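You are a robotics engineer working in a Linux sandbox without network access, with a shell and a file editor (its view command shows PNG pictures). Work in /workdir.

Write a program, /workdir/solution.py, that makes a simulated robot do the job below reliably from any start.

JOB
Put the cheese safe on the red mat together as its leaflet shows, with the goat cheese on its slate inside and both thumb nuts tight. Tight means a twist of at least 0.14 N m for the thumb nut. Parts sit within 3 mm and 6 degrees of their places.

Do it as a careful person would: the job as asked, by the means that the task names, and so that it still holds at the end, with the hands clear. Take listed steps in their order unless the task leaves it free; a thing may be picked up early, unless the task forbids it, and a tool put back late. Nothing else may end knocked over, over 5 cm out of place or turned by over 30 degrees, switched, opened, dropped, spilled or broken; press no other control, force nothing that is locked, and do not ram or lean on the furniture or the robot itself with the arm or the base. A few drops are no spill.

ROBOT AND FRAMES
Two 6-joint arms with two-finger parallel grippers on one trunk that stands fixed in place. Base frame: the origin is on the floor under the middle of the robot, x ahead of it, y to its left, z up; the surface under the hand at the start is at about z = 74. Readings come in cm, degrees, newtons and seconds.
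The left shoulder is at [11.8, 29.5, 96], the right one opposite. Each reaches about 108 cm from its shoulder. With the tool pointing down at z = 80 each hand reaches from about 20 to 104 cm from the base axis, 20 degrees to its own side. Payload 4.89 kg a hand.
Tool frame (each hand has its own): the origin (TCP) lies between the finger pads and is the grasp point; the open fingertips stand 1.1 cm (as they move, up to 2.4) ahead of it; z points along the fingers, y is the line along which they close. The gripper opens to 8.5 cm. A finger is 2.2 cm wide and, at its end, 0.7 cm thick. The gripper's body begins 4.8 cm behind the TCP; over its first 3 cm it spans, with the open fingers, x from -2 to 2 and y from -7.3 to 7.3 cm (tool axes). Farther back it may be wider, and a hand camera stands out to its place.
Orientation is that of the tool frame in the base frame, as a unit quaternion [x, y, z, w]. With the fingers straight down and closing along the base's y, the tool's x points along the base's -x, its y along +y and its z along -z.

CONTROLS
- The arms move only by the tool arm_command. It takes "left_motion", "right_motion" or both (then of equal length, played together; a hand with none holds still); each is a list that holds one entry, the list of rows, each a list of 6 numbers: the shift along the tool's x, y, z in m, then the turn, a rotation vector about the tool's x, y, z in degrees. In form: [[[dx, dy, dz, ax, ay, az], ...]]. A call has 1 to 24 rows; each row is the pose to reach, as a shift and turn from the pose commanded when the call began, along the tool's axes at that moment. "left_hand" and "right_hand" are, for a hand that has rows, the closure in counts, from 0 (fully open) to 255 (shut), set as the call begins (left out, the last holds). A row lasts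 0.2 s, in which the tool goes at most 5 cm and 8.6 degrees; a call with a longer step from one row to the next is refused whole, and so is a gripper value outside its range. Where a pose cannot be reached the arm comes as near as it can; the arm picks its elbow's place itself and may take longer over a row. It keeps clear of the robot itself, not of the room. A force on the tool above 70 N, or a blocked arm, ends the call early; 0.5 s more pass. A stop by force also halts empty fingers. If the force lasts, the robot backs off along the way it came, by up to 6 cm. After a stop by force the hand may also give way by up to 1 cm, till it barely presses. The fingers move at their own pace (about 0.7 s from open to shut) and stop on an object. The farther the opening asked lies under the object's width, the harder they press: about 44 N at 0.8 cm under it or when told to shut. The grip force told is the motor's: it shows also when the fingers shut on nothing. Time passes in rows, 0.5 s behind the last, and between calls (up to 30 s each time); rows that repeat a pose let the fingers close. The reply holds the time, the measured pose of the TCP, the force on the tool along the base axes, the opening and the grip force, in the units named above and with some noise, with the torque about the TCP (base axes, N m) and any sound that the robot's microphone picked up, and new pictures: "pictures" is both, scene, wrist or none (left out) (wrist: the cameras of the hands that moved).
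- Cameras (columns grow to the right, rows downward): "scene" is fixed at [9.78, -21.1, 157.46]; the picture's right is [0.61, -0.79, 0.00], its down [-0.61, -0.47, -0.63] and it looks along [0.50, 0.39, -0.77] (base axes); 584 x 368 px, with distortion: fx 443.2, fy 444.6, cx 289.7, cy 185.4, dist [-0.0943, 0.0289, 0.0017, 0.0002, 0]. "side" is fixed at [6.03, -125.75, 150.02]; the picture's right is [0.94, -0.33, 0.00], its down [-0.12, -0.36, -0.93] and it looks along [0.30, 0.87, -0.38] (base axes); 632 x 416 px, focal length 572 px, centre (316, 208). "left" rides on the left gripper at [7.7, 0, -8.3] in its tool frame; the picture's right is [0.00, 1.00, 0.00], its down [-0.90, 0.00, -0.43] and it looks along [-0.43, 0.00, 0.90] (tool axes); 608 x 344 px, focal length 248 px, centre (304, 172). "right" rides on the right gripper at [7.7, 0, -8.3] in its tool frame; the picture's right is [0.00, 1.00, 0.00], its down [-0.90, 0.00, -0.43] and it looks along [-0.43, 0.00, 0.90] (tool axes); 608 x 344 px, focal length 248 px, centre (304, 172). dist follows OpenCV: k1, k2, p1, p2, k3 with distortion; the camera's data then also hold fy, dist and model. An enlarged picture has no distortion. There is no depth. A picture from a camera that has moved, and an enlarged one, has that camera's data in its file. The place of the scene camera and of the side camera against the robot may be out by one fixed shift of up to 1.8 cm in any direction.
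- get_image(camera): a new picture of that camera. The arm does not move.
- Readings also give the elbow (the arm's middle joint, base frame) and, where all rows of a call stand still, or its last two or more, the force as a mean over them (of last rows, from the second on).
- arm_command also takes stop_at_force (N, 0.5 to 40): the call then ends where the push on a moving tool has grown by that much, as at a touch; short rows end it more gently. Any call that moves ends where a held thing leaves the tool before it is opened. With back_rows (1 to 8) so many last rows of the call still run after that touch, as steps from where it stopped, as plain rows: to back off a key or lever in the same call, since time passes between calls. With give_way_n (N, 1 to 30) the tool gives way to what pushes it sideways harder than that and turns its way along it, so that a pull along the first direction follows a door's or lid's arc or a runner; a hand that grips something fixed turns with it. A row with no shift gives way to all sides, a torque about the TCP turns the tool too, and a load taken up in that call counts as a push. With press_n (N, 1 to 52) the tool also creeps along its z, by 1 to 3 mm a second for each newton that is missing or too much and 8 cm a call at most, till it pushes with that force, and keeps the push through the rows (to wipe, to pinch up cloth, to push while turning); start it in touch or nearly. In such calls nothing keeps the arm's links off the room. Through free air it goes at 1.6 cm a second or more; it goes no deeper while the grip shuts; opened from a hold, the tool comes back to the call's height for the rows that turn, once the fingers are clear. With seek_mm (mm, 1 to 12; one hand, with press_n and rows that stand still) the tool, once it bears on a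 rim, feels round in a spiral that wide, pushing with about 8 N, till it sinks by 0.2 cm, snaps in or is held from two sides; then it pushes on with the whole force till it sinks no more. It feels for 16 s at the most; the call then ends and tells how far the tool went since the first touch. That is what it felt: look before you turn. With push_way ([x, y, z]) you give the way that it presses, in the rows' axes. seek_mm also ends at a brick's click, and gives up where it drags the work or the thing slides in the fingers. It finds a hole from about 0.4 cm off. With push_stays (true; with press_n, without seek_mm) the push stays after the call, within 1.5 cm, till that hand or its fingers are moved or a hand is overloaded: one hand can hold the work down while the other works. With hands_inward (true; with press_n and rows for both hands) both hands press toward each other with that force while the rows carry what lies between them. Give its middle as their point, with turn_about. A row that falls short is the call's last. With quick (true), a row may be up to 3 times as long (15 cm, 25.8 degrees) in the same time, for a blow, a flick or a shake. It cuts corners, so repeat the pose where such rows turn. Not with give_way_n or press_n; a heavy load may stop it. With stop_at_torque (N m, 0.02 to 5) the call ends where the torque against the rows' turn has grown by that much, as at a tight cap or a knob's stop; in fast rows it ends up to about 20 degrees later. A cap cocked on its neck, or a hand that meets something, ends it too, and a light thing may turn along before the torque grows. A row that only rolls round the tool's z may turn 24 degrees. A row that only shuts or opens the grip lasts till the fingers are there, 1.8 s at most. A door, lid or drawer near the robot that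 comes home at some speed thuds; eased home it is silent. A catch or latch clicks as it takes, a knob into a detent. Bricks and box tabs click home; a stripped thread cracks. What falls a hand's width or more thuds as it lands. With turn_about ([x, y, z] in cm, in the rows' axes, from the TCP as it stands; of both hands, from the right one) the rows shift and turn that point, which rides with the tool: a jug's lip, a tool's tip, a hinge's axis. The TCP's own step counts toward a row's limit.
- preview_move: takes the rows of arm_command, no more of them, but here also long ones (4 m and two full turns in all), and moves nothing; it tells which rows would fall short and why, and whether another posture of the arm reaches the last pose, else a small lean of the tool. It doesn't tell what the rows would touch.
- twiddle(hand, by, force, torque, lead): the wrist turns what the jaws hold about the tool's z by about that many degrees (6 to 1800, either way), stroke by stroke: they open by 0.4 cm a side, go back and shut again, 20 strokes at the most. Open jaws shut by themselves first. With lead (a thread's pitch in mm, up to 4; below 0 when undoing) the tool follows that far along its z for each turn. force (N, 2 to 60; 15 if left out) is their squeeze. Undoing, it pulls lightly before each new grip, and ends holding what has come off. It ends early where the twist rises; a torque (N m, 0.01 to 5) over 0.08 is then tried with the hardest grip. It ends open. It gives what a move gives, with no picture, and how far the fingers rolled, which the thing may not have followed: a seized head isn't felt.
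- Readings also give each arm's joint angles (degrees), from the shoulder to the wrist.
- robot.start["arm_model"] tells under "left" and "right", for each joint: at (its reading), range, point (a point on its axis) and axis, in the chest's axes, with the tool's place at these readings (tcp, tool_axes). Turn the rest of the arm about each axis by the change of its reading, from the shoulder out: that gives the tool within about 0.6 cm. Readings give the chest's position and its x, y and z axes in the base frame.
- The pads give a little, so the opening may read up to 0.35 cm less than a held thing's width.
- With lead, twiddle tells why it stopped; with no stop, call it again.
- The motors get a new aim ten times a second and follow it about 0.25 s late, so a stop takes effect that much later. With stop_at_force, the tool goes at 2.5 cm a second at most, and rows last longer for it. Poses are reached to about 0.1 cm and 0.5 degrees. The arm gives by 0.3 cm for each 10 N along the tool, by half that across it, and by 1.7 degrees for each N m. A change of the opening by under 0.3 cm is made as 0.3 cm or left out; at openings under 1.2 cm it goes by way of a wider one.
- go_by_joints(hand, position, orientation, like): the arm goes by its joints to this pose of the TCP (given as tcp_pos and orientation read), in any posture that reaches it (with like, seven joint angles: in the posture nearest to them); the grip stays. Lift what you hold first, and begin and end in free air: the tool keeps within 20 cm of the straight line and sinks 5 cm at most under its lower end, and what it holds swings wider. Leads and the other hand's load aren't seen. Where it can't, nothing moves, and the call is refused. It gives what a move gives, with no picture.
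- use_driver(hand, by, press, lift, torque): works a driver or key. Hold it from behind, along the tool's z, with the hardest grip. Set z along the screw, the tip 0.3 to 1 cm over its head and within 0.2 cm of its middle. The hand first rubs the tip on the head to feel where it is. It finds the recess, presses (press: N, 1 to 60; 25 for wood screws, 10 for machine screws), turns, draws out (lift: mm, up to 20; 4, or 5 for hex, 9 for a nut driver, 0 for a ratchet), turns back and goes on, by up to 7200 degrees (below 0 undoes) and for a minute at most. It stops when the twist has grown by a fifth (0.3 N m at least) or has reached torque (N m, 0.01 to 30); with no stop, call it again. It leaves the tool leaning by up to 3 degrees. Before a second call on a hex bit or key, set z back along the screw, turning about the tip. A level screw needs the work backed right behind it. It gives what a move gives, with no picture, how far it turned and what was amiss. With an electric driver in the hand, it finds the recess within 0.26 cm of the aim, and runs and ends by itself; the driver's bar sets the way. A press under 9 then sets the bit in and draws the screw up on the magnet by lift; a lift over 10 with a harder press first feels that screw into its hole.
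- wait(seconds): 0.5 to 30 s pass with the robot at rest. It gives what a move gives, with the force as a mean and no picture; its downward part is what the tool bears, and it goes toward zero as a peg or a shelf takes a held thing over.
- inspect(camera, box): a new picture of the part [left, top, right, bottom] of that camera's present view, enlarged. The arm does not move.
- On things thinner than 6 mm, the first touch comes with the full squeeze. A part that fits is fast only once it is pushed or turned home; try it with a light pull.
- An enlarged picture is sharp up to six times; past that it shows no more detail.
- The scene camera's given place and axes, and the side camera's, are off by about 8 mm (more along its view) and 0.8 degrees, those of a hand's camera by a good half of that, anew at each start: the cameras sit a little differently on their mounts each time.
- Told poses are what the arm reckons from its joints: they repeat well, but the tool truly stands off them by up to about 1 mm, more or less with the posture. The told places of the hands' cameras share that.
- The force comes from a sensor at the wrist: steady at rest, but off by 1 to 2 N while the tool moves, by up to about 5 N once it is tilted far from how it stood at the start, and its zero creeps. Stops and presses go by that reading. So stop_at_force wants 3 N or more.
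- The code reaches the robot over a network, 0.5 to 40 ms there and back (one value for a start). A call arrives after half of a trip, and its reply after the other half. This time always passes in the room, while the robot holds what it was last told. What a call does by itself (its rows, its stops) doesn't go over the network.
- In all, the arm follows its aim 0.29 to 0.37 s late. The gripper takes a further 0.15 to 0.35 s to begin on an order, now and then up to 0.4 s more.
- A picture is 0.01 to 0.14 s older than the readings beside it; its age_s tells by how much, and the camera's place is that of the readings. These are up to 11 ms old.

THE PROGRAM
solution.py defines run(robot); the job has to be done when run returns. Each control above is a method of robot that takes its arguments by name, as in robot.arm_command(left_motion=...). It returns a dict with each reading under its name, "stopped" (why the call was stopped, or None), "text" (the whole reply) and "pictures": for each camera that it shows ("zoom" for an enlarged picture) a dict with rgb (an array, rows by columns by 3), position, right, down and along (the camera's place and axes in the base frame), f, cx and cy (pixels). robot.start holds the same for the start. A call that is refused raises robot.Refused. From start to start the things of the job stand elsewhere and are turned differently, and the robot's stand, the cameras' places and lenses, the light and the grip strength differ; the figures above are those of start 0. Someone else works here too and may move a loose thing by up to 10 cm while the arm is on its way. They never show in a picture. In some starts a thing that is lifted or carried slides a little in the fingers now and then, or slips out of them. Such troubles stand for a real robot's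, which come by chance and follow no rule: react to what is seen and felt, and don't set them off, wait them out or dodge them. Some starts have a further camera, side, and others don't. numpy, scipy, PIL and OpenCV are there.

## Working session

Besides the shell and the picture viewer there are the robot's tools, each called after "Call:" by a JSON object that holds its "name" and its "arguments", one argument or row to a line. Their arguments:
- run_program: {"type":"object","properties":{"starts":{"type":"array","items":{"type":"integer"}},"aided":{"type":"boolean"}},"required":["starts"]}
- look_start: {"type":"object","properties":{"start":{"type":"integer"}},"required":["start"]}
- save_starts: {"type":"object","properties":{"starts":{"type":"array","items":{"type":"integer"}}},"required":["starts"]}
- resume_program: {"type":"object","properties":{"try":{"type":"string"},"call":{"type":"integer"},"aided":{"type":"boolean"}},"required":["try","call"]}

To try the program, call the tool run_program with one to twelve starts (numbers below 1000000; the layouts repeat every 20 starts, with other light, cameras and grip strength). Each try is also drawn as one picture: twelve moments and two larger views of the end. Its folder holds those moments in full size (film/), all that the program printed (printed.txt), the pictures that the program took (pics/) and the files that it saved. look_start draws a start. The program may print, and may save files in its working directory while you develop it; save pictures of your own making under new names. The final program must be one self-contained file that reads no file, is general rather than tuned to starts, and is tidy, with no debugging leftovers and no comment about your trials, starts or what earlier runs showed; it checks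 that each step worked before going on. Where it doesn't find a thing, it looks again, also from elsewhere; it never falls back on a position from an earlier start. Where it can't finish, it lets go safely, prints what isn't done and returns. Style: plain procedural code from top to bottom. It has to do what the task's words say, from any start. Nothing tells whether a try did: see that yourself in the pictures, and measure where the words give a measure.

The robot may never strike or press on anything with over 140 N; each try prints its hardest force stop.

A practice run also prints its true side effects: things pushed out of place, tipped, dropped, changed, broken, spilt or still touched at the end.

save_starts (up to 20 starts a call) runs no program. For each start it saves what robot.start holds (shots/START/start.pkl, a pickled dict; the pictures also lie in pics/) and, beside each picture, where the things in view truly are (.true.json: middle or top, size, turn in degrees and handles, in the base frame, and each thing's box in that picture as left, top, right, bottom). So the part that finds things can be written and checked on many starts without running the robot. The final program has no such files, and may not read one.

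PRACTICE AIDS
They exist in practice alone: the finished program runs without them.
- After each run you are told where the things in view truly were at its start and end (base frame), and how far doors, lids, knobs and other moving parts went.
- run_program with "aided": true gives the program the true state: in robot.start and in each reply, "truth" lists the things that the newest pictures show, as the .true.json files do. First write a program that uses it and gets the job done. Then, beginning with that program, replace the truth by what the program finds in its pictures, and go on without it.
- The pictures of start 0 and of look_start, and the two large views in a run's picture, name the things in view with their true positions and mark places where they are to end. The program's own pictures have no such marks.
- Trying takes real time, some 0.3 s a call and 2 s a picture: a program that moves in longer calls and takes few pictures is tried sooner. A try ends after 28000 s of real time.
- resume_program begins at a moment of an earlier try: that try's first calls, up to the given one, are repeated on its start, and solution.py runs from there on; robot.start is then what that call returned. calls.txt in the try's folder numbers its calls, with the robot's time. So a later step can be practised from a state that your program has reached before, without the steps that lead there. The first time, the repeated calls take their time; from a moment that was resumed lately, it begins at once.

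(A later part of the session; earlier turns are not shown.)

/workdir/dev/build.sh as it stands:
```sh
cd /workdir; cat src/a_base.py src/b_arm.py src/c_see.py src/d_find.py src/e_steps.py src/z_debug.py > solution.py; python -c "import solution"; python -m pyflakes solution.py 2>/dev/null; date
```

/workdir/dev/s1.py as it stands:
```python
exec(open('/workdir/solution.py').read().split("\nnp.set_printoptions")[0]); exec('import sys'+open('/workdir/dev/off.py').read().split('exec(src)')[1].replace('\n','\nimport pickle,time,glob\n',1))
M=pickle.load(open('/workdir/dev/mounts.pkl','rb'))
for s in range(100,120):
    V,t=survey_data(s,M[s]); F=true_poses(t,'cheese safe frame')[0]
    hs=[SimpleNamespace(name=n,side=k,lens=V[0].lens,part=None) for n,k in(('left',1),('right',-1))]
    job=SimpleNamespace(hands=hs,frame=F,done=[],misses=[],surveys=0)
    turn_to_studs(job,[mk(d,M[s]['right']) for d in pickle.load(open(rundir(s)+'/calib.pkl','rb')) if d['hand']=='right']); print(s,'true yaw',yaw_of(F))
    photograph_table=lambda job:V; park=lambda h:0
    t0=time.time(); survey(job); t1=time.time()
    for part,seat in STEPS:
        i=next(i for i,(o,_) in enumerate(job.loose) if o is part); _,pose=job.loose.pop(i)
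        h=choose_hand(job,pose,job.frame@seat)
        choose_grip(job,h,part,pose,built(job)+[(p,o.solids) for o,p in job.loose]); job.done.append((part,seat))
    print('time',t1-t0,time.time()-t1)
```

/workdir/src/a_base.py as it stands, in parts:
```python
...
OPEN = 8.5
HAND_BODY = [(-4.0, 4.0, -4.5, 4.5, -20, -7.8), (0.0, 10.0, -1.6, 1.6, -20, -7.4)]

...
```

View /workdir/pics/m.png

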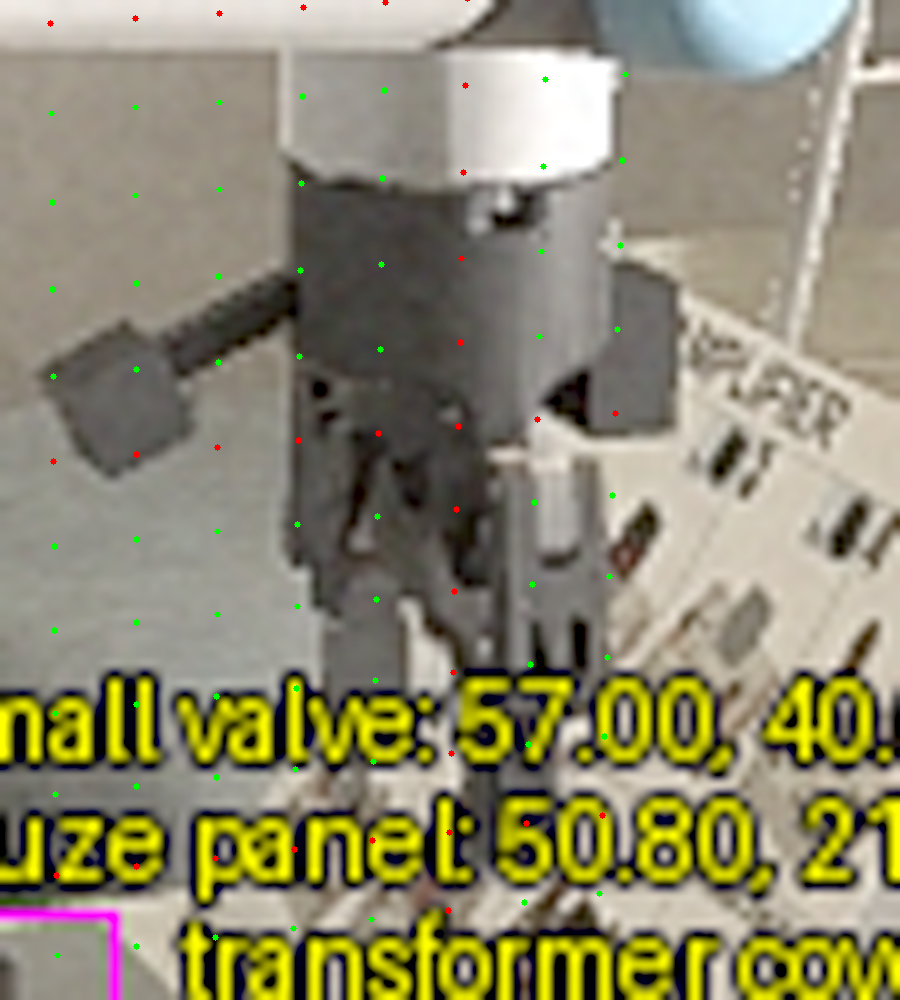

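```bash
cd /workdir; python - <<'E'
p='src/a_base.py'; s=open(p).read()
i=s.index('HAND_BODY'); j=s.index('\n',i)
s=s[:i]+"HAND_BODY = [(-3.0, 3.0, -4.0, 4.0, -20, -7.8), (-3.9, 6.5, -3.0, 3.0, -20, -9.3), (6.3, 10.3, -1.6, 1.6, -20, -7.4)]"+s[j:]
open(p,'w').write(s)
E
sh dev/build.sh; python dev/s1.py > /tmp/s1.txt; grep -E "grip|true" /tmp/s1.txt | grep -v panel | awk '$NF<1.2 || /true/' | grep -B1 grip | grep -v '^--'
```

```text
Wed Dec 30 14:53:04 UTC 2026
103 true yaw 170.0
grip thumb nut right [59.75 -7.75 74.    0.  ] roll -30 clear 0.33
105 true yaw -96.00000000000001
grip thumb nut left [66.    1.25 74.    0.  ] roll -156 clear 0.73
108 true yaw -84.0
grip thumb nut left [73.75  1.   74.    0.  ] roll -148 clear 1.04
110 true yaw 101.0
grip cheese right [ 61.75 -41.    74.     0.  ] roll -47 clear 1.12
117 true yaw -80.0
grip thumb nut left [70. 17. 74.  0.] roll -90 clear 0.79
```

Call:
{"name": "run_program", "arguments": {
  "starts": [20,21,22,23,24,25]
}}

```text
start 20: the program ran to its end; ended at 756 s after 413 calls; force stops 0; side effects: none; picture: runs/017_start20/film.png
truly, at the start (base frame, cm): cheese safe frame middle [59.1, 4.6, 79.7], turned -97.0 degrees; cheese slate middle [72.5, 7.5, 74.6], turned 19.0 degrees; goat cheese box middle [67.3, 25.4, 75.4], turned 100.0 degrees; gauze panel middle [42.4, 21.6, 78.7], turned -90.0 degrees; gauze panel middle [46.6, 21.6, 78.7], turned -90.0 degrees; gauze panel middle [50.8, 21.6, 78.7], turned -90.0 degrees; gauze panel middle [55.0, 21.6, 78.7], turned -90.0 degrees; cheese safe roof middle [39.5, -4.3, 75.6], turned -142.0 degrees; thumb nut middle [42.5, 10.0, 74.8], turned 132.0 degrees; thumb nut middle [71.2, -3.4, 74.8], turned 21.0 degrees; small valve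 middle [51.0, 40.0, 77.7], turned -125.0 degrees; small valve middle [57.0, 40.0, 77.7], turned -40.0 degrees; short valve holder middle [54.0, 40.0, 74.8], turned -90.0 degrees; control knob middle [51.0, 33.7, 74.9], turned -30.0 degrees; control knob middle [57.5, 33.7, 74.9], turned -130.0 degrees; transformer cover middle [68.0, 38.5, 76.3], turned -90.0 degrees
truly, at the end (base frame, cm): cheese safe frame middle [59.1, 4.6, 79.7], turned -97.0 degrees; cheese slate middle [59.1, 4.6, 75.4], turned 173.0 degrees; goat cheese box middle [59.2, 4.6, 77.5], turned 132.0 degrees; gauze panel middle [58.5, -0.6, 79.4], turned -7.0 degrees; gauze panel middle [53.9, 5.3, 79.4], turned -97.0 degrees; gauze panel middle [64.3, 4.0, 79.4], turned -97.0 degrees; gauze panel middle [59.8, 9.8, 79.4], turned -7.0 degrees; cheese safe roof middle [59.2, 4.6, 85.4], turned -97.0 degrees; thumb nut middle [42.5, 10.0, 74.8], turned 132.0 degrees; thumb nut middle [71.2, -3.4, 74.8], turned 21.0 degrees; small valve middle [51.0, 40.0, 77.7], turned -125.0 degrees; grinding ring middle [52.0, -55.0, 74.9], turned -90.0 degrees; small valve middle [57.0, 40.0, 77.7], turned -40.0 degrees; grinder spindle middle [57.0, -45.0, 80.7], turned -90.0 degrees; valve amplifier middle [57.5, 55.0, 78.3], turned -90.0 degrees; short valve holder middle [54.0, 40.0, 74.8], turned -90.0 degrees
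] 0.9
  [041 t=467 frame 0.85/0.85 n=333 [ 59.17   4.69  74.     0.01   0.   -96.72]]
lowered True [ 0.01 -0.01  9.07 -0.07 -0.24 -0.04]
lowered True [-0.01 -0.01  7.89 -0.07 -0.24 -0.04]
lowered True [ 0.01 -0.01  0.55 -0.07 -0.24 -0.04]
lowered False [-0.02 -0.04  0.03 -0.08 -0.12 -0.04]
  [042 t=498 frame 0.89/0.89 n=613 [ 59.17   4.69  74.    -0.     0.01 -96.76]]
  [043 t=498 panel 0.81/0.81 n=113 [58.78 -0.58 75.28  0.1  -0.45 -6.88]]
sits panel [ 0.23 -0.03  0.07  0.12 -0.45 -0.13] 0.81
  [044 t=503 frame 0.87/0.87 n=516 [ 59.18   4.7   73.99   0.01   0.02 -96.77]]
  [045 t=503 panel 0.61/0.59 n=171 [58.63 -0.57 75.13 -0.37 -0.64 -6.27]]
sits panel [ 0.07 -0.05 -0.06 -0.36 -0.66  0.5 ] 0.61
grip roof left [39.5  -4.25 74.   37.55] roll -12 clear 3.0
  [046 t=515 roof 0.95/0.95 n=128 [39.61 -4.31 73.96  0.48 -0.4  38.24]]
  [047 t=520 roof 0.99/0.99 n=84 [39.59 -4.33 73.99  0.26 -0.4  38.28]]
  [048 t=538 roof 0.87/0.87 n=161 [62.38  4.32 87.37  0.1   0.07 -6.43]]
in hand [-0.06 -0.02  0.07 -0.06  0.13 -0.01] 0.87
  [049 t=538 frame 0.92/0.92 n=277 [ 59.18   4.68  74.    -0.03   0.03 -96.72]]
lowered False [ 0.03  0.01  0.03  0.06 -0.02  0.06]
  [050 t=566 frame 0.24/0.22 n=468 [ 59.19   4.69  74.     0.01  -0.01 -96.76]]
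  [051 t=572 frame 0.19/0.03 n=629 [ 58.56   4.18  74.    -0.     0.   -94.22]]
Setback: the roof does not sit in its place
SURVEY 3 [ 59.18   4.68 -96.72] [('thumb nut', [71.2, -3.2, 74.0, 0.0]), ('thumb nut', [42.5, 10.2, 74.0, 0.0])]
Setback: no roof is to be seen
SURVEY 4 [ 59.18   4.68 -96.72] [('thumb nut', [71.2, -3.2, 74.0, 0.0]), ('thumb nut', [42.5, 10.0, 74.0, 0.0])]
Setback: no roof is to be seen
SURVEY 5 [ 59.18   4.68 -96.72] [('thumb nut', [71.2, -3.2, 74.0, 0.0]), ('thumb nut', [42.5, 10.0, 74.0, 0.0])]
Setback: no roof is to be seen
SURVEY 6 [ 59.18   4.68 -96.72] [('thumb nut', [71.2, -3.2, 74.0, 0.0]), ('thumb nut', [42.5, 10.0, 74.0, 0.0])]
Setback: no roof is to be seen
SURVEY 7 [ 59.18   4.68 -96.72] [('thumb nut', [71.2, -3.2, 74.0, 0.0]), ('thumb nut', [42.5, 10.0, 74.0, 0.0])]
Setback: no roof is to be seen
SURVEY 8 [ 59.18   4.68 -96.72] [('thumb nut', [71.2, -3.2, 74.0, 0.0]), ('thumb nut', [42.5, 10.0, 74.0, 0.0])]
Setback: no roof is to be seen
SURVEY 9 [ 59.18   4.68 -96.72] [('thumb nut', [71.2, -3.2, 74.0, 0.0]), ('thumb nut', [42.5, 10.0, 74.0, 0.0])]
Setback: no roof is to be seen
Not finished (eight tries at one step failed). Parts not in place: roof, thumb nut, thumb nut. Thumb nuts not tight: 2.

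start 21: the program ran to its end; ended at 760 s after 391 calls; force stops 0; side effects: none; picture: runs/017_start21/film.png
truly, at the start (base frame, cm): cheese safe frame middle [62.1, -2.0, 79.7], turned -85.0 degrees; cheese slate middle [67.4, -27.7, 74.6], turned -142.0 degrees; goat cheese box middle [70.2, -18.1, 75.4], turned -33.0 degrees; gauze panel middle [54.1, 16.2, 78.7], turned -104.0 degrees; gauze panel middle [58.2, 15.2, 78.7], turned -104.0 degrees; gauze panel middle [62.2, 14.2, 78.7], turned -104.0 degrees; gauze panel middle [66.3, 13.2, 78.7], turned -104.0 degrees; cheese safe roof middle [51.8, -19.0, 75.6], turned -160.0 degrees; thumb nut middle [63.3, -15.5, 74.8], turned -63.0 degrees; thumb nut middle [35.0, 7.0, 74.8], turned -9.0 degrees; transformer cover middle [68.0, 33.5, 76.3], turned -90.0 degrees; grinder body middle [64.0, -38.5, 78.3], turned -90.0 degrees; small valve middle [57.0, 35.0, 77.7], turned -40.0 degrees; control knob middle [57.5, 28.7, 74.9], turned -130.0 degrees; panel holder middle [60.2, 14.7, 74.8], turned -104.0 degrees; small valve middle [51.0, 35.0, 77.7], turned -125.0 degrees
truly, at the end (base frame, cm): cheese safe frame middle [62.1, -2.0, 79.7], turned -86.0 degrees; cheese slate middle [62.1, -2.1, 75.4], turned 4.0 degrees; goat cheese box middle [62.1, -2.0, 77.5], turned -38.0 degrees; gauze panel middle [62.5, -7.3, 79.4], turned 4.0 degrees; gauze panel middle [56.9, -2.4, 79.4], turned 94.0 degrees; gauze panel middle [67.3, -1.6, 79.4], turned 94.0 degrees; gauze panel middle [61.7, 3.2, 79.4], turned -176.0 degrees; cheese safe roof middle [62.1, -2.1, 85.4], turned -175.0 degrees; thumb nut middle [63.3, -15.5, 74.8], turned -63.0 degrees; thumb nut middle [35.0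, 7.0, 74.8], turned -9.0 degrees; small valve middle [51.0, 35.0, 77.7], turned -125.0 degrees; valve amplifier middle [57.5, 50.0, 78.3], turned -90.0 degrees; grinding cone middle [52.0, -40.0, 74.9], turned -90.0 degrees; grinder spindle middle [57.0, -50.0, 80.7], turned -90.0 degrees; grinding ring middle [52.0, -60.0, 74.9], turned -90.0 degrees; small valve middle [57.0, 35.0, 77.7], turned -40.0 degrees
]
  [036 t=450 panel 0.94/0.94 n=81 [54.08 16.25 74.51  0.11  0.07 76.05]]
  [037 t=467 panel 0.90/0.90 n=166 [62.58 -7.1  86.91  0.41 -0.41  4.26]]
in hand [ 0.    0.02  0.17  0.03 -0.16 -0.01] 0.9
  [038 t=467 frame 0.82/0.82 n=320 [ 62.18  -1.94  74.02   0.03   0.   -85.88]]
lowered True [-0.02  0.01  9.1   0.13 -0.15  0.23]
lowered True [ 0.01 -0.01  7.88  0.13 -0.15  0.12]
lowered True [ 0.03 -0.06  0.49  0.13 -0.15  0.23]
lowered False [ 0.02 -0.04  0.16  0.12 -0.27  0.12]
  [039 t=494 frame 0.85/0.85 n=586 [ 62.16  -1.97  74.01   0.     0.01 -85.86]]
  [040 t=494 panel 0.66/0.66 n=138 [62.55 -7.24 75.27  0.06 -0.04  4.08]]
sits panel [ 0.01 -0.03  0.06  0.04 -0.05 -0.05] 0.66
grip roof right [ 51.75 -19.    74.    19.77] roll 8 clear 3.0
  [041 t=510 roof 0.94/0.93 n=122 [ 51.65 -19.    74.03  -0.19   0.21  19.95]]
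  [042 t=515 roof 0.90/0.90 n=82 [ 51.65 -18.99  74.06  -0.27  -0.    20.03]]
  [043 t=537 roof 0.89/0.89 n=161 [65.35 -1.72 87.36 -0.15  0.44  4.01]]
in hand [-0.06  0.01  0.04 -0.09  0.13  0.04] 0.89
  [044 t=537 frame 0.90/0.54 n=266 [ 61.9   -2.11  74.02  -0.03   0.02 -85.45]]
lowered False [ 0.01 -0.03  0.04 -0.32 -0.12  0.3 ]
  [045 t=566 frame 0.25/0.24 n=455 [ 61.88  -2.07  74.01   0.01  -0.01 -85.3 ]]
  [046 t=572 frame 0.20/0.04 n=604 [ 61.58  -2.51  74.02   0.    -0.   -85.19]]
Setback: the roof does not sit in its place
SURVEY 3 [ 61.9   -2.11 -85.45] [('thumb nut', [34.8, 7.0, 74.0, 0.0]), ('thumb nut', [63.0, -15.5, 74.0, 0.0])]
Setback: no roof is to be seen
SURVEY 4 [ 61.9   -2.11 -85.45] [('thumb nut', [63.2, -15.2, 74.0, 0.0]), ('thumb nut', [35.0, 7.0, 74.0, 0.0])]
Setback: no roof is to be seen
SURVEY 5 [ 61.9   -2.11 -85.45] [('thumb nut', [35.0, 7.0, 74.0, 0.0]), ('thumb nut', [63.2, -15.5, 74.0, 0.0])]
Setback: no roof is to be seen
SURVEY 6 [ 61.9   -2.11 -85.45] [('thumb nut', [35.0, 7.0, 74.0, 0.0]), ('thumb nut', [63.2, -15.5, 74.0, 0.0])]
Setback: no roof is to be seen
SURVEY 7 [ 61.9   -2.11 -85.45] [('thumb nut', [34.8, 7.0, 74.0, 0.0]), ('thumb nut', [63.0, -15.5, 74.0, 0.0])]
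Setback: no roof is to be seen
SURVEY 8 [ 61.9   -2.11 -85.45] [('thumb nut', [63.2, -15.2, 74.0, 0.0]), ('thumb nut', [35.0, 7.0, 74.0, 0.0])]
Setback: no roof is to be seen
SURVEY 9 [ 61.9   -2.11 -85.45] [('thumb nut', [35.0, 7.0, 74.0, 0.0]), ('thumb nut', [63.2, -15.5, 74.0, 0.0])]
Setback: no roof is to be seen
Not finished (eight tries at one step failed). Parts not in place: roof, thumb nut, thumb nut. Thumb nuts not tight: 2.

start 22: the program ran to its end; ended at 823 s after 424 calls; force stops 0; side effects: none; picture: runs/017_start22/film.png
truly, at the start (base frame, cm): cheese safe frame middle [61.2, 6.0, 79.7], turned -88.0 degrees; cheese slate middle [67.3, -25.2, 74.6], turned -178.0 degrees; goat cheese box middle [72.2, 3.3, 75.4], turned 76.0 degrees; gauze panel middle [55.0, 21.8, 78.7], turned -77.0 degrees; gauze panel middle [59.0, 22.8, 78.7], turned -77.0 degrees; gauze panel middle [63.1, 23.7, 78.7], turned -77.0 degrees; gauze panel middle [67.2, 24.7, 78.7], turned -77.0 degrees; cheese safe roof middle [55.0, -15.4, 75.6], turned -171.0 degrees; thumb nut middle [47.5, 3.1, 74.8], turned -98.0 degrees; thumb nut middle [42.7, 14.8, 74.8], turned -163.0 degrees; small valve middle [51.0, 40.0, 77.7], turned -125.0 degrees; small valve middle [57.0, 40.0, 77.7], turned -40.0 degrees; control knob middle [51.0, 33.7, 74.9], turned -30.0 degrees; short valve holder middle [54.0, 40.0, 74.8], turned -90.0 degrees; control knob middle [57.5, 33.7, 74.9], turned -130.0 degrees; transformer cover middle [68.0, 38.5, 76.3], turned -90.0 degrees
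truly, at the end (base frame, cm): cheese safe frame middle [61.2, 6.0, 79.7], turned -88.0 degrees; cheese slate middle [61.2, 6.0, 75.4], turned -178.0 degrees; goat cheese box middle [61.2, 6.0, 77.5], turned -112.0 degrees; gauze panel middle [66.5, 6.2, 79.4], turned -88.0 degrees; gauze panel middle [61.0, 11.2, 79.4], turned 2.0 degrees; gauze panel middle [56.0, 5.7, 79.4], turned -88.0 degrees; gauze panel middle [61.4, 0.7, 79.4], turned 2.0 degrees; cheese safe roof middle [61.2, 6.0, 85.4], turned -178.0 degrees; thumb nut middle [47.5, 3.1, 74.8], turned -98.0 degrees; thumb nut middle [42.7, 14.8, 74.8], turned -163.0 degrees; small valve middle [51.0, 40.0, 77.7], turned -125.0 degrees; grinding ring middle [52.0, -55.0, 74.9], turned -90.0 degrees; small valve middle [57.0, 40.0, 77.7], turned -40.0 degrees; grinder spindle middle [57.0, -45.0, 80.7], turned -90.0 degrees; valve amplifier middle [57.5, 55.0, 78.3], turned -90.0 degrees; short valve holder middle [54.0, 40.0, 74.8], turned -90.0 degrees
.77]]
  [038 t=517 panel 0.95/0.93 n=81 [ 67.24  24.57  74.45  -0.41   0.34 103.52]]
  [039 t=535 panel 0.97/0.94 n=117 [61.44  0.72 86.82 -0.18 -0.44  2.42]]
in hand [-0.1  -0.03  0.08 -0.12 -0.41  0.  ] 0.97
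  [040 t=535 frame 0.86/0.86 n=353 [ 61.21   5.95  74.01  -0.     0.01 -87.63]]
lowered True [-0.02  0.04  9.1  -0.01  0.04  0.04]
lowered True [-0.02  0.01  7.87 -0.01  0.04  0.04]
lowered True [-0.01 -0.01  0.51 -0.01  0.04  0.04]
lowered False [-0.01 -0.02  0.03 -0.01 -0.08  0.04]
  [041 t=561 frame 0.89/0.89 n=640 [ 61.2    5.99  74.01  -0.     0.01 -87.61]]
  [042 t=561 panel 0.77/0.77 n=112 [61.43  0.74 75.23 -0.06 -0.1   2.76]]
sits panel [ 0.02 -0.01  0.02 -0.06 -0.1   0.37] 0.77
grip roof right [ 55.   -15.25  74.     7.91] roll -7 clear 3.0
  [043 t=576 roof 0.95/0.95 n=122 [ 55.1  -15.25  74.02  -0.02   0.12   8.21]]
  [044 t=581 roof 0.95/0.95 n=86 [ 55.11 -15.24  74.02   0.06   0.06   8.25]]
  [045 t=598 roof 0.89/0.89 n=159 [64.43  6.2  87.36 -0.1  -0.07  2.41]]
in hand [-0.1   0.02  0.04  0.02  0.05  0.11] 0.89
  [046 t=598 frame 0.95/0.95 n=282 [ 61.29   6.13  74.01  -0.     0.01 -87.94]]
lowered False [0.02 0.02 0.01 0.01 0.16 0.22]
  [047 t=627 frame 0.24/0.23 n=434 [ 61.23   6.08  74.01   0.01  -0.01 -88.01]]
  [048 t=633 frame 0.22/0.03 n=559 [ 61.82   5.53  74.01   0.     0.   -90.46]]
Setback: the roof does not sit in its place
SURVEY 4 [ 61.29   6.13 -87.94] [('thumb nut', [47.8, 3.0, 74.0, 0.0]), ('thumb nut', [42.8, 14.8, 74.0, 0.0])]
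Setback: no roof is to be seen
SURVEY 5 [ 61.29   6.13 -87.94] [('thumb nut', [43.0, 14.8, 74.0, 0.0]), ('thumb nut', [47.8, 3.0, 74.0, 0.0])]
Setback: no roof is to be seen
SURVEY 6 [ 61.29   6.13 -87.94] [('thumb nut', [43.0, 14.8, 74.0, 0.0]), ('thumb nut', [47.8, 3.0, 74.0, 0.0])]
Setback: no roof is to be seen
SURVEY 7 [ 61.29   6.13 -87.94] [('thumb nut', [47.8, 3.0, 74.0, 0.0]), ('thumb nut', [42.8, 14.8, 74.0, 0.0])]
Setback: no roof is to be seen
SURVEY 8 [ 61.29   6.13 -87.94] [('thumb nut', [47.8, 3.0, 74.0, 0.0]), ('thumb nut', [42.8, 14.8, 74.0, 0.0])]
Setback: no roof is to be seen
SURVEY 9 [ 61.29   6.13 -87.94] [('thumb nut', [42.8, 14.8, 74.0, 0.0]), ('thumb nut', [47.8, 3.0, 74.0, 0.0])]
Setback: no roof is to be seen
SURVEY 10 [ 61.29   6.13 -87.94] [('thumb nut', [43.0, 14.8, 74.0, 0.0]), ('thumb nut', [47.8, 3.0, 74.0, 0.0])]
Setback: no roof is to be seen
Not finished (eight tries at one step failed). Parts not in place: roof, thumb nut, thumb nut. Thumb nuts not tight: 2.

start 23: the program ran to its end; ended at 739 s after 392 calls; force stops 0; side effects: none; picture: runs/017_start23/film.png
truly, at the start (base frame, cm): cheese safe frame middle [70.2, -4.5, 79.7], turned 170.0 degrees; cheese slate middle [74.0, -31.8, 74.6], turned 170.0 degrees; goat cheese box middle [73.1, -18.5, 75.4], turned -124.0 degrees; gauze panel middle [59.8, 13.0, 78.7], turned -94.0 degrees; gauze panel middle [63.9, 12.7, 78.7], turned -94.0 degrees; gauze panel middle [68.1, 12.4, 78.7], turned -94.0 degrees; gauze panel middle [72.3, 12.2, 78.7], turned -94.0 degrees; cheese safe roof middle [56.7, -25.9, 75.6], turned 48.0 degrees; thumb nut middle [59.7, -7.9, 74.8], turned -118.0 degrees; thumb nut middle [44.7, -9.1, 74.8], turned 41.0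 degrees; small valve middle [62.0, 30.0, 77.7], turned -40.0 degrees; small valve middle [56.0, 30.0, 77.7], turned -125.0 degrees; transformer cover middle [73.0, 28.5, 76.3], turned -90.0 degrees; control knob middle [62.5, 23.7, 74.9], turned -130.0 degrees; panel holder middle [66.0, 12.6, 74.8], turned -94.0 degrees; control knob middle [56.0, 23.7, 74.9], turned -30.0 degrees
truly, at the end (base frame, cm): cheese safe frame middle [70.2, -4.5, 79.7], turned 170.0 degrees; cheese slate middle [70.2, -4.5, 75.4], turned 170.0 degrees; goat cheese box middle [70.3, -4.6, 77.5], turned 176.0 degrees; gauze panel middle [65.1, -3.6, 79.4], turned -100.0 degrees; gauze panel middle [71.1, 0.7, 79.4], turned -10.0 degrees; gauze panel middle [75.4, -5.5, 79.4], turned -100.0 degrees; gauze panel middle [69.4, -9.7, 79.4], turned -10.0 degrees; cheese safe roof middle [70.2, -4.6, 85.4], turned -10.0 degrees; thumb nut middle [59.7, -7.9, 74.8], turned -118.0 degrees; thumb nut middle [44.7, -9.1, 74.8], turned 41.0 degrees; grinding cone middle [57.0, -45.0, 74.9], turned -90.0 degrees; small valve middle [56.0, 30.0, 77.7], turned -125.0 degrees; valve amplifier middle [62.5, 45.0, 78.3], turned -90.0 degrees; grinder spring middle [59.0, -38.5, 75.0], turned -90.0 degrees; grinder spindle middle [62.0, -55.0, 80.7], turned -90.0 degrees; grinding ring middle [57.0, -65.0, 74.9], turned -90.0 degrees
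t=448 panel 0.92/0.92 n=161 [59.8  13.01 74.54 -0.68 -0.49 86.21]]
  [037 t=464 panel 0.95/0.95 n=142 [ 65.    -3.53  86.74  -0.12   0.24 -99.94]]
in hand [ 0.04 -0.04 -0.04 -0.43 -0.28  0.05] 0.95
  [038 t=464 frame 0.87/0.87 n=347 [ 70.14  -4.5   74.02   0.05  -0.02 170.06]]
lowered True [-0.04  0.03  9.09  0.13  0.32  0.09]
lowered True [-0.02 -0.02  7.88  0.13  0.32  0.09]
lowered True [0.02 0.02 0.56 0.13 0.32 0.09]
lowered False [0.01 0.02 0.05 0.05 0.24 0.09]
  [039 t=493 frame 0.90/0.90 n=614 [ 70.16  -4.5   74.     0.02  -0.01 170.11]]
  [040 t=493 panel 0.77/0.67 n=112 [ 65.19  -3.61  75.16   1.    -0.84 -99.66]]
sits panel [-0.02  0.2  -0.04  1.15  0.19  0.23] 0.77
grip roof right [ 56.5  -26.    74.    47.44] roll 44 clear 3.0
  [041 t=508 roof 0.98/0.97 n=128 [ 56.66 -25.99  73.95  -0.01   0.1   48.12]]
  [042 t=513 roof 0.94/0.94 n=86 [ 56.67 -25.96  74.01   0.13   0.08  48.16]]
  [043 t=530 roof 0.91/0.66 n=165 [ 73.41  -5.04  86.84   0.03   0.02 -10.79]]
in hand [-0.05  0.06 -0.49  0.11 -0.02 -0.49] 0.91
  [044 t=530 frame 0.96/0.95 n=304 [ 70.21  -4.66  74.02   0.     0.01 170.21]]
lowered False [ 0.    0.    0.04 -0.21 -0.16  0.01]
  [045 t=549 frame 0.29/0.23 n=427 [ 70.22  -4.65  74.01  -0.02  -0.   170.23]]
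  [046 t=554 frame 0.23/0.08 n=606 [ 69.72  -4.98  74.01   0.     0.   170.22]]
Setback: the roof does not sit in its place
SURVEY 3 [ 70.21  -4.66 170.21] [('thumb nut', [59.5, -8.0, 74.0, 0.0]), ('thumb nut', [44.5, -9.2, 74.0, 0.0])]
Setback: no roof is to be seen
SURVEY 4 [ 70.21  -4.66 170.21] [('thumb nut', [44.5, -9.2, 74.0, 0.0]), ('thumb nut', [59.5, -8.0, 74.0, 0.0])]
Setback: no roof is to be seen
SURVEY 5 [ 70.21  -4.66 170.21] [('thumb nut', [44.8, -9.2, 74.0, 0.0]), ('thumb nut', [59.5, -8.0, 74.0, 0.0])]
Setback: no roof is to be seen
SURVEY 6 [ 70.21  -4.66 170.21] [('thumb nut', [44.5, -9.2, 74.0, 0.0]), ('thumb nut', [59.5, -8.0, 74.0, 0.0])]
Setback: no roof is to be seen
SURVEY 7 [ 70.21  -4.66 170.21] [('thumb nut', [59.5, -8.0, 74.0, 0.0]), ('thumb nut', [44.5, -9.2, 74.0, 0.0])]
Setback: no roof is to be seen
SURVEY 8 [ 70.21  -4.66 170.21] [('thumb nut', [44.5, -9.2, 74.0, 0.0]), ('thumb nut', [59.5, -8.0, 74.0, 0.0])]
Setback: no roof is to be seen
SURVEY 9 [ 70.21  -4.66 170.21] [('thumb nut', [44.5, -9.2, 74.0, 0.0]), ('thumb nut', [59.5, -8.0, 74.0, 0.0])]
Setback: no roof is to be seen
Not finished (eight tries at one step failed). Parts not in place: roof, thumb nut, thumb nut. Thumb nuts not tight: 2.

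start 24: the program ran to its end; ended at 1304 s after 756 calls; force stops 0; side effects: none; picture: runs/017_start24/film.png
truly, at the start (base frame, cm): cheese safe frame middle [60.2, -0.1, 79.7], turned -102.0 degrees; cheese slate middle [69.5, -21.1, 74.6], turned 34.0 degrees; goat cheese box middle [67.2, -11.8, 75.4], turned -179.0 degrees; gauze panel middle [44.5, 15.8, 78.7], turned -93.0 degrees; gauze panel middle [48.7, 15.5, 78.7], turned -93.0 degrees; gauze panel middle [52.8, 15.3, 78.7], turned -93.0 degrees; gauze panel middle [57.0, 15.1, 78.7], turned -93.0 degrees; cheese safe roof middle [51.1, -17.8, 75.6], turned -23.0 degrees; thumb nut middle [41.7, -6.1, 74.8], turned -112.0 degrees; thumb nut middle [74.3, 6.5, 74.8], turned 73.0 degrees; grinder body middle [64.0, -38.5, 78.3], turned -90.0 degrees; transformer cover middle [68.0, 33.5, 76.3], turned -90.0 degrees; small valve middle [57.0, 35.0, 77.7], turned -40.0 degrees; leaflet middle [88.4, -50.0, 87.3], turned -90.0 degrees; grinder spring middle [54.0, -33.5, 75.0], turned -90.0 degrees; small valve middle [51.0, 35.0, 77.7], turned -125.0 degrees
truly, at the end (base frame, cm): cheese safe frame middle [60.3, -0.1, 79.7], turned -101.0 degrees; cheese slate middle [60.4, -0.1, 75.4], turned 79.0 degrees; goat cheese box middle [60.3, -0.1, 77.5], turned 49.0 degrees; gauze panel middle [43.9, 15.9, 78.7], turned -93.0 degrees; gauze panel middle [46.4, 15.9, 79.1], turned -93.0 degrees; gauze panel middle [52.8, 15.6, 79.3], turned -93.0 degrees; gauze panel middle [65.5, -1.0, 79.4], turned -101.0 degrees; cheese safe roof middle [51.1, -17.8, 75.6], turned -23.0 degrees; thumb nut middle [41.7, -6.1, 74.8], turned -112.0 degrees; thumb nut middle [74.3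, 6.5, 74.8], turned 73.0 degrees; small valve middle [51.0, 35.0, 77.7], turned -125.0 degrees; grinding cone middle [52.0, -40.0, 74.9], turned -90.0 degrees; valve amplifier middle [57.5, 50.0, 78.3], turned -90.0 degrees; grinder spindle middle [57.0, -50.0, 80.7], turned -90.0 degrees; grinding ring middle [52.0, -60.0, 74.9], turned -90.0 degrees; small valve middle [57.0, 35.0, 77.7], turned -40.0 degrees
 0.88/0.88 n=104 [  64.94   -0.96   86.85    0.53    0.34 -102.92]]
in hand [-0.13  0.01  0.14  0.02  0.24  0.01] 0.88
  [130 t=1226 frame 0.94/0.38 n=423 [  60.38   -0.03   73.99    0.03   -0.01 -101.05]]
lowered True [-0.03  0.01  9.11 -0.02  0.39 -0.06]
lowered False [ 0.01  0.04  8.55 -0.15  0.05 -0.06]
  [131 t=1237 panel 0.95/0.95 n=59 [  65.58   -0.99   83.74    0.22    0.5  -100.93]]
in hand [-0.19 -0.01  0.15 -0.18  0.53  0.16] 0.95
  [132 t=1240 panel 0.97/0.97 n=109 [  65.46   -1.08   86.66   -0.15   -0.26 -100.95]]
in hand [-0.13 -0.02  0.13 -0.28  0.2   0.14] 0.97
  [133 t=1240 frame 0.92/0.92 n=445 [  60.35   -0.03   73.99    0.02    0.01 -100.99]]
lowered True [-0.04 -0.05  9.08  0.12  0.3  -0.06]
lowered False [-0.    0.02  8.55  0.13  0.14 -0.06]
  [134 t=1254 panel 0.95/0.95 n=59 [  65.55   -0.96   83.77    0.58    0.36 -101.01]]
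in hand [-0.19 -0.03  0.15 -0.34  0.48  0.14] 0.95
  [135 t=1256 panel 0.94/0.93 n=111 [  65.52   -0.75   86.83    0.9     0.79 -100.88]]
in hand [-0.43 -0.06  0.31 -0.43  1.56  0.28] 0.94
  [136 t=1256 frame 0.93/0.93 n=451 [  60.35   -0.02   73.99    0.01    0.02 -101.02]]
lowered True [ 0.    0.01  9.11  0.21 -0.02  0.1 ]
lowered False [-0.02 -0.01  8.82  0.12  0.05  0.1 ]
  [137 t=1261 panel 0.97/0.97 n=59 [  65.53   -0.91   84.05    0.63    0.17 -100.83]]
in hand [-0.51 -0.05  0.36 -0.39  1.96  0.3 ] 0.97
  [138 t=1264 panel 0.95/0.81 n=109 [  65.44   -1.41   86.46   -1.44   -1.15 -101.  ]]
in hand [-0.13 -0.03  0.12 -0.32  0.25  0.15] 0.95
  [139 t=1264 frame 0.90/0.90 n=442 [  60.33   -0.04   74.      0.02    0.01 -101.04]]
lowered True [ 0.03  0.01  9.1  -0.05 -0.15 -0.  ]
lowered False [ 0.06  0.03  8.54  0.02 -0.06 -0.  ]
  [140 t=1270 panel 0.93/0.93 n=59 [  65.56   -0.96   83.76    0.44    0.4  -100.97]]
in hand [-0.23 -0.03  0.16 -0.37  0.74  0.17] 0.93
  [141 t=1272 panel 0.98/0.93 n=115 [  65.42   -1.18   86.67   -0.63   -0.46 -101.01]]
in hand [-0.15 -0.04  0.14 -0.4   0.34  0.15] 0.98
  [142 t=1272 frame 0.93/0.93 n=456 [  60.35   -0.05   73.99    0.01   -0.   -101.04]]
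lowered True [ 0.    0.03  9.14  0.03 -0.03 -0.  ]
lowered False [-0.02 -0.    8.54 -0.13 -0.04 -0.  ]
  [143 t=1278 panel 0.94/0.94 n=64 [  65.54   -0.94   83.73    0.27    0.24 -100.98]]
in hand [-0.2  -0.04  0.14 -0.41  0.58  0.16] 0.94
Setback: the panel does not go into its place
Not finished (eight tries at one step failed). Parts not in place: panel, panel, panel, panel, roof, thumb nut, thumb nut. Thumb nuts not tight: 2.

start 25: the program ran to its end; ended at 790 s after 421 calls; force stops 0; side effects: none; picture: runs/017_start25/film.png
truly, at the start (base frame, cm): cheese safe frame middle [55.8, 5.3, 79.7], turned -96.0 degrees; cheese slate middle [71.2, -27.4, 74.6], turned 86.0 degrees; goat cheese box middle [64.6, -9.8, 75.4], turned -130.0 degrees; gauze panel middle [49.4, 23.8, 78.7], turned -101.0 degrees; gauze panel middle [53.6, 23.0, 78.7], turned -101.0 degrees; gauze panel middle [57.7, 22.2, 78.7], turned -101.0 degrees; gauze panel middle [61.8, 21.4, 78.7], turned -101.0 degrees; cheese safe roof middle [39.9, -19.0, 75.6], turned 70.0 degrees; thumb nut middle [66.0, 1.2, 74.8], turned 59.0 degrees; thumb nut middle [71.1, 8.7, 74.8], turned -75.0 degrees; small valve middle [57.0, 40.0, 77.7], turned -40.0 degrees; transformer cover middle [68.0, 38.5, 76.3], turned -90.0 degrees; control knob middle [57.5, 33.7, 74.9], turned -130.0 degrees; panel holder middle [55.6, 22.6, 74.8], turned -101.0 degrees; small valve middle [51.0, 40.0, 77.7], turned -125.0 degrees; control knob middle [51.0, 33.7, 74.9], turned -30.0 degrees
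truly, at the end (base frame, cm): cheese safe frame middle [55.8, 5.3, 79.7], turned -96.0 degrees; cheese slate middle [55.8, 5.3, 75.4], turned -6.0 degrees; goat cheese box middle [55.7, 5.2, 77.5], turned -126.0 degrees; gauze panel middle [50.5, 5.8, 79.4], turned 84.0 degrees; gauze panel middle [55.2, 0.0, 79.4], turned 174.0 degrees; gauze panel middle [56.3, 10.5, 79.4], turned 174.0 degrees; gauze panel middle [61.0, 4.7, 79.4], turned 84.0 degrees; cheese safe roof middle [55.7, 5.3, 85.4], turned 84.0 degrees; thumb nut middle [66.0, 1.2, 74.8], turned 59.0 degrees; thumb nut middle [71.1, 8.7, 74.8], turned -75.0 degrees; small valve middle [51.0, 40.0, 77.7], turned -125.0 degrees; grinding ring middle [52.0, -55.0, 74.9], turned -90.0 degrees; small valve middle [57.0, 40.0, 77.7], turned -40.0 degrees; grinder spindle middle [57.0, -45.0, 80.7], turned -90.0 degrees; short valve holder middle [54.0, 40.0, 74.8], turned -90.0 degrees; valve amplifier middle [57.5, 55.0, 78.3], turned -90.0 degrees
.09  0.14  0.21]
lowered False [-0.05 -0.01  0.42 -0.09  0.14  0.21]
  [041 t=509 frame 0.83/0.83 n=606 [ 55.84   5.25  74.    -0.    -0.   -96.24]]
  [042 t=509 panel 0.70/0.67 n=112 [55.29  0.08 75.23  0.61 -0.13 -6.01]]
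sits panel [ 0.01  0.06  0.03  0.62 -0.1   0.23] 0.7
grip roof right [ 39.75 -18.75  74.    71.15] roll -34 clear 3.0
  [043 t=523 roof 0.92/0.90 n=127 [ 39.79 -18.92  74.05   0.1   -0.04  69.95]]
  [044 t=528 roof 0.88/0.88 n=83 [ 39.78 -18.97  74.07   0.13  -0.1   70.03]]
SOUND 540.3 thud
STOP 540.3 stopped in row 7 (right hand): the held thing left the tool; the commanded pose is now the measured one [39.89, -18.94, 93.89]
Setback: the roof slipped out of the fingers
SURVEY 3 [ 55.84   5.25 -96.24] [('roof', [39.5, -19.5, 74.0, 71.2]), ('thumb nut', [71.2, 8.8, 74.0, 0.0]), ('thumb nut', [66.0, 1.2, 74.0, 0.0])]
grip roof right [ 39.5  -19.5   74.    71.15] roll -33 clear 3.0
  [045 t=578 roof 0.96/0.92 n=128 [ 39.45 -19.51  74.02   0.56  -0.02  71.53]]
  [046 t=583 roof 0.86/0.86 n=84 [ 39.42 -19.5   74.06   0.13   0.08  71.54]]
  [047 t=602 roof 0.86/0.56 n=164 [59.23  4.95 87.25  0.16 -0.27 -8.21]]
in hand [-0.    0.03 -0.07  0.19 -0.09 -2.  ] 0.86
  [048 t=602 frame 0.92/0.92 n=255 [ 55.69   5.29  74.03  -0.02   0.02 -96.08]]
lowered False [-0.    0.02  0.03 -0.02 -0.47  0.17]
  [049 t=626 frame 0.19/0.16 n=489 [ 55.7    5.29  74.05   0.    -0.   -96.13]]
  [050 t=632 frame 0.17/0.06 n=575 [ 55.16   5.01  74.05  -0.    -0.   -96.25]]
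Setback: the roof does not sit in its place
SURVEY 4 [ 55.69   5.29 -96.08] [('thumb nut', [66.2, 1.2, 74.0, 0.0]), ('thumb nut', [71.2, 8.8, 74.0, 0.0])]
Setback: no roof is to be seen
SURVEY 5 [ 55.69   5.29 -96.08] [('thumb nut', [66.2, 1.2, 74.0, 0.0]), ('thumb nut', [71.2, 8.8, 74.0, 0.0])]
Setback: no roof is to be seen
SURVEY 6 [ 55.69   5.29 -96.08] [('thumb nut', [66.2, 1.2, 74.0, 0.0]), ('thumb nut', [71.2, 8.8, 74.0, 0.0])]
Setback: no roof is to be seen
SURVEY 7 [ 55.69   5.29 -96.08] [('thumb nut', [71.2, 8.8, 74.0, 0.0]), ('thumb nut', [66.2, 1.2, 74.0, 0.0])]
Setback: no roof is to be seen
SURVEY 8 [ 55.69   5.29 -96.08] [('thumb nut', [66.2, 1.2, 74.0, 0.0]), ('thumb nut', [71.2, 8.8, 74.0, 0.0])]
Setback: no roof is to be seen
SURVEY 9 [ 55.69   5.29 -96.08] [('thumb nut', [66.2, 1.2, 74.0, 0.0]), ('thumb nut', [71.2, 8.8, 74.0, 0.0])]
Setback: no roof is to be seen
Not finished (eight tries at one step failed). Parts not in place: roof, thumb nut, thumb nut. Thumb nuts not tight: 2.
```

```bash
cd /workdir; for s in 20 21 22 23 24 25; do echo == $s; grep -E "Setback|STOP|SOUND|sits" runs/017_start$s/printed.txt | grep -v "no roof" | cut -c1-150 | head -14; done; sed -n '/grip panel/,$p' runs/017_start24/printed.txt | head -24 | cut -c1-330
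```

```text
== 20
sits slate [-0.04 -0.02  0.07  0.2   0.16 -0.28] 0.99
sits cheese [ 0.07  0.02 -0.02  0.05  0.1   0.  ] 0.97
sits panel [ 0.01  0.03 -0.    0.56  0.05  0.08] 0.85
sits panel [ 0.04  0.01 -0.02  0.05 -0.13  0.18] 0.83
sits panel [-0.01  0.05 -0.03  0.48  0.18  0.29] 0.88
sits panel [ 0.23 -0.03  0.07  0.12 -0.45 -0.13] 0.81
sits panel [ 0.07 -0.05 -0.06 -0.36 -0.66  0.5 ] 0.61
Setback: the roof does not sit in its place
== 21
sits slate [-0.02 -0.03  0.04 -0.02  0.08 -0.4 ] 0.99
sits cheese [ 0.01  0.03 -0.02  0.    0.15  0.  ] 0.95
sits panel [-0.01  0.03 -0.    0.37  0.09 -0.37] 0.69
sits panel [ 0.02  0.02  0.04  0.23 -0.09  0.06] 0.67
sits panel [-0.01  0.05 -0.01  0.33  0.15 -0.03] 0.73
sits panel [ 0.01 -0.03  0.06  0.04 -0.05 -0.05] 0.66
Setback: the roof does not sit in its place
== 22
Setback: the slate is not where it seemed to be
sits slate [-0.05 -0.02  0.03  0.19 -0.13 -0.18] 1.0
sits cheese [ 0.01  0.03 -0.02  0.05  0.16 -0.  ] 0.97
sits panel [-0.    0.01 -0.03 -0.03  0.12  0.33] 0.89
sits panel [ 0.    0.03 -0.02  0.03  0.2   0.17] 0.75
sits panel [ 0.03  0.    0.05  0.06 -0.24  0.15] 0.93
sits panel [ 0.02 -0.01  0.02 -0.06 -0.1   0.37] 0.77
Setback: the roof does not sit in its place
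== 23
sits slate [-0.02  0.02  0.04  0.2   0.04  0.17] 0.99
sits cheese [ 0.06 -0.04 -0.02  0.03  0.12  0.  ] 0.95
sits panel [ 0.   -0.14  0.01 -1.27  0.05  0.05] 0.77
sits panel [-0.   -0.18 -0.02 -1.09  0.02  0.04] 0.83
sits panel [ 0.01 -0.14  0.04 -1.24 -0.07  0.11] 0.82
sits panel [-0.02  0.2  -0.04  1.15  0.19  0.23] 0.77
Setback: the roof does not sit in its place
== 24
sits slate [ 0.02  0.01  0.02  0.01 -0.04  0.  ] 0.99
sits cheese [-0.01 -0.05 -0.03  0.05  0.03  0.  ] 0.94
sits panel [ 0.23 -0.08  0.07 -0.26 -0.32  0.06] 0.77
sits panel [ 0.15 -0.03 -0.24 -1.27  0.56  0.24] 0.72
Setback: the panel does not sit in its place
Setback: the panel does not go into its place
Setback: the panel does not go into its place
Setback: the panel does not go into its place
Setback: the panel does not go into its place
Setback: the panel does not go into its place
Setback: the panel does not go into its place
Setback: the panel does not go into its place
== 25
sits slate [-0.02  0.01  0.05 -0.09  0.05  0.3 ] 1.0
sits cheese [-0.04 -0.03 -0.02  0.08  0.12 -0.  ] 0.95
sits panel [ 0.06  0.04  0.    0.14 -0.33  0.65] 0.81
sits panel [ 0.21  0.07  0.1   0.53 -0.59  0.06] 0.79
sits panel [ 0.22  0.09  0.1   0.89 -0.61 -0.  ] 0.81
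sits panel [ 0.12 -0.04 -0.13 -1.12  2.    0.33] 0.64
sits panel [ 0.01  0.06  0.03  0.62 -0.1   0.23] 0.7
SOUND 540.3 thud
STOP 540.3 stopped in row 7 (right hand): the held thing left the tool; the commanded pose is now the measured one [39.89, -18.94, 93.89]
Setback: the roof slipped out of the fingers
Setback: the roof does not sit in its place
grip panel left [57.   15.   74.5  86.79] roll -79 clear 1.07
  [017 t=250 panel 0.88/0.73 n=121 [57.04 15.13 74.52  0.41  0.27 87.01]]
  [018 t=254 panel 0.85/0.81 n=119 [57.04 15.07 74.5   0.05  0.4  86.91]]
  [019 t=271 panel 0.96/0.96 n=167 [  65.34   -1.1    86.78    0.35   -0.22 -101.67]]
in hand [ 0.01  0.02  0.06  0.16  0.1  -0.18] 0.96
  [020 t=271 frame 0.91/0.90 n=439 [  60.27   -0.07   74.      0.      0.01 -101.57]]
lowered True [ 0.03  0.    9.09 -0.11 -0.43  0.11]
lowered True [ 0.05  0.02  7.91 -0.11 -0.43  0.11]
lowered True [ 0.03  0.01  0.48 -0.11 -0.43  0.11]
lowered False [ 0.04 -0.    0.02 -0.13 -0.27  0.11]
  [021 t=302 frame 0.91/0.91 n=790 [  60.28   -0.07   73.99    0.01    0.01 -101.47]]
  [022 t=302 panel 0.77/0.75 n=112 [  65.3    -1.32   75.25   -0.47    0.01 -101.41]]
sits panel [ 0.23 -0.08  0.07 -0.26 -0.32  0.06] 0.77
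  [023 t=308 frame 0.89/0.89 n=652 [  60.3    -0.05   73.98    0.01    0.01 -101.5 ]]
  [024 t=308 panel 0.72/0.69 n=122 [  65.38   -1.24   74.94   -0.41    1.53 -101.26]]
sits panel [ 0.15 -0.03 -0.24 -1.27  0.56  0.24] 0.72
Setback: the panel does not sit in its place
SURVEY 3 [  60.3    -0.05 -101.5 ] [('panel', [44.5, 15.8, 74.5, 86.8]), ('panel', [48.8, 15.5, 74.5, 86.8]), ('panel', [65.2, -0.8, 75.2, 79.6]), ('panel', [53.0, 15.5, 74.5, 86.8]), ('roof', [51.0, -17.8, 74.0, 67.2]), ('thumb nut', [41.8, -6.0, 74.0, 0.0]), ('thumb nut', [54.0, -33.2, 74.0, 0.0])]
grip panel right [44.5  15.75 74.5  86.79] roll 42 clear 1.15
  [025 t=350 panel 0.95/0.95 n=121 [44.41 15.8  74.59 -0.2  -0.22 86.84]]
  [026 t=355 panel 0.88/0.88 n=89 [44.38 15.79 74.58  0.05 -0.02 86.74]]
  [027 t=371 panel 0.90/0.90 n=92 [65.32 -1.45 86.9  -1.12  1.39 78.39]]
in hand [-0.39  0.03  0.18  0.12  1.51 -0.28] 0.9
  [028 t=371 frame 0.87/0.87 n=414 [  60.18   -0.07   74.03    0.04    0.03 -101.56]]
```

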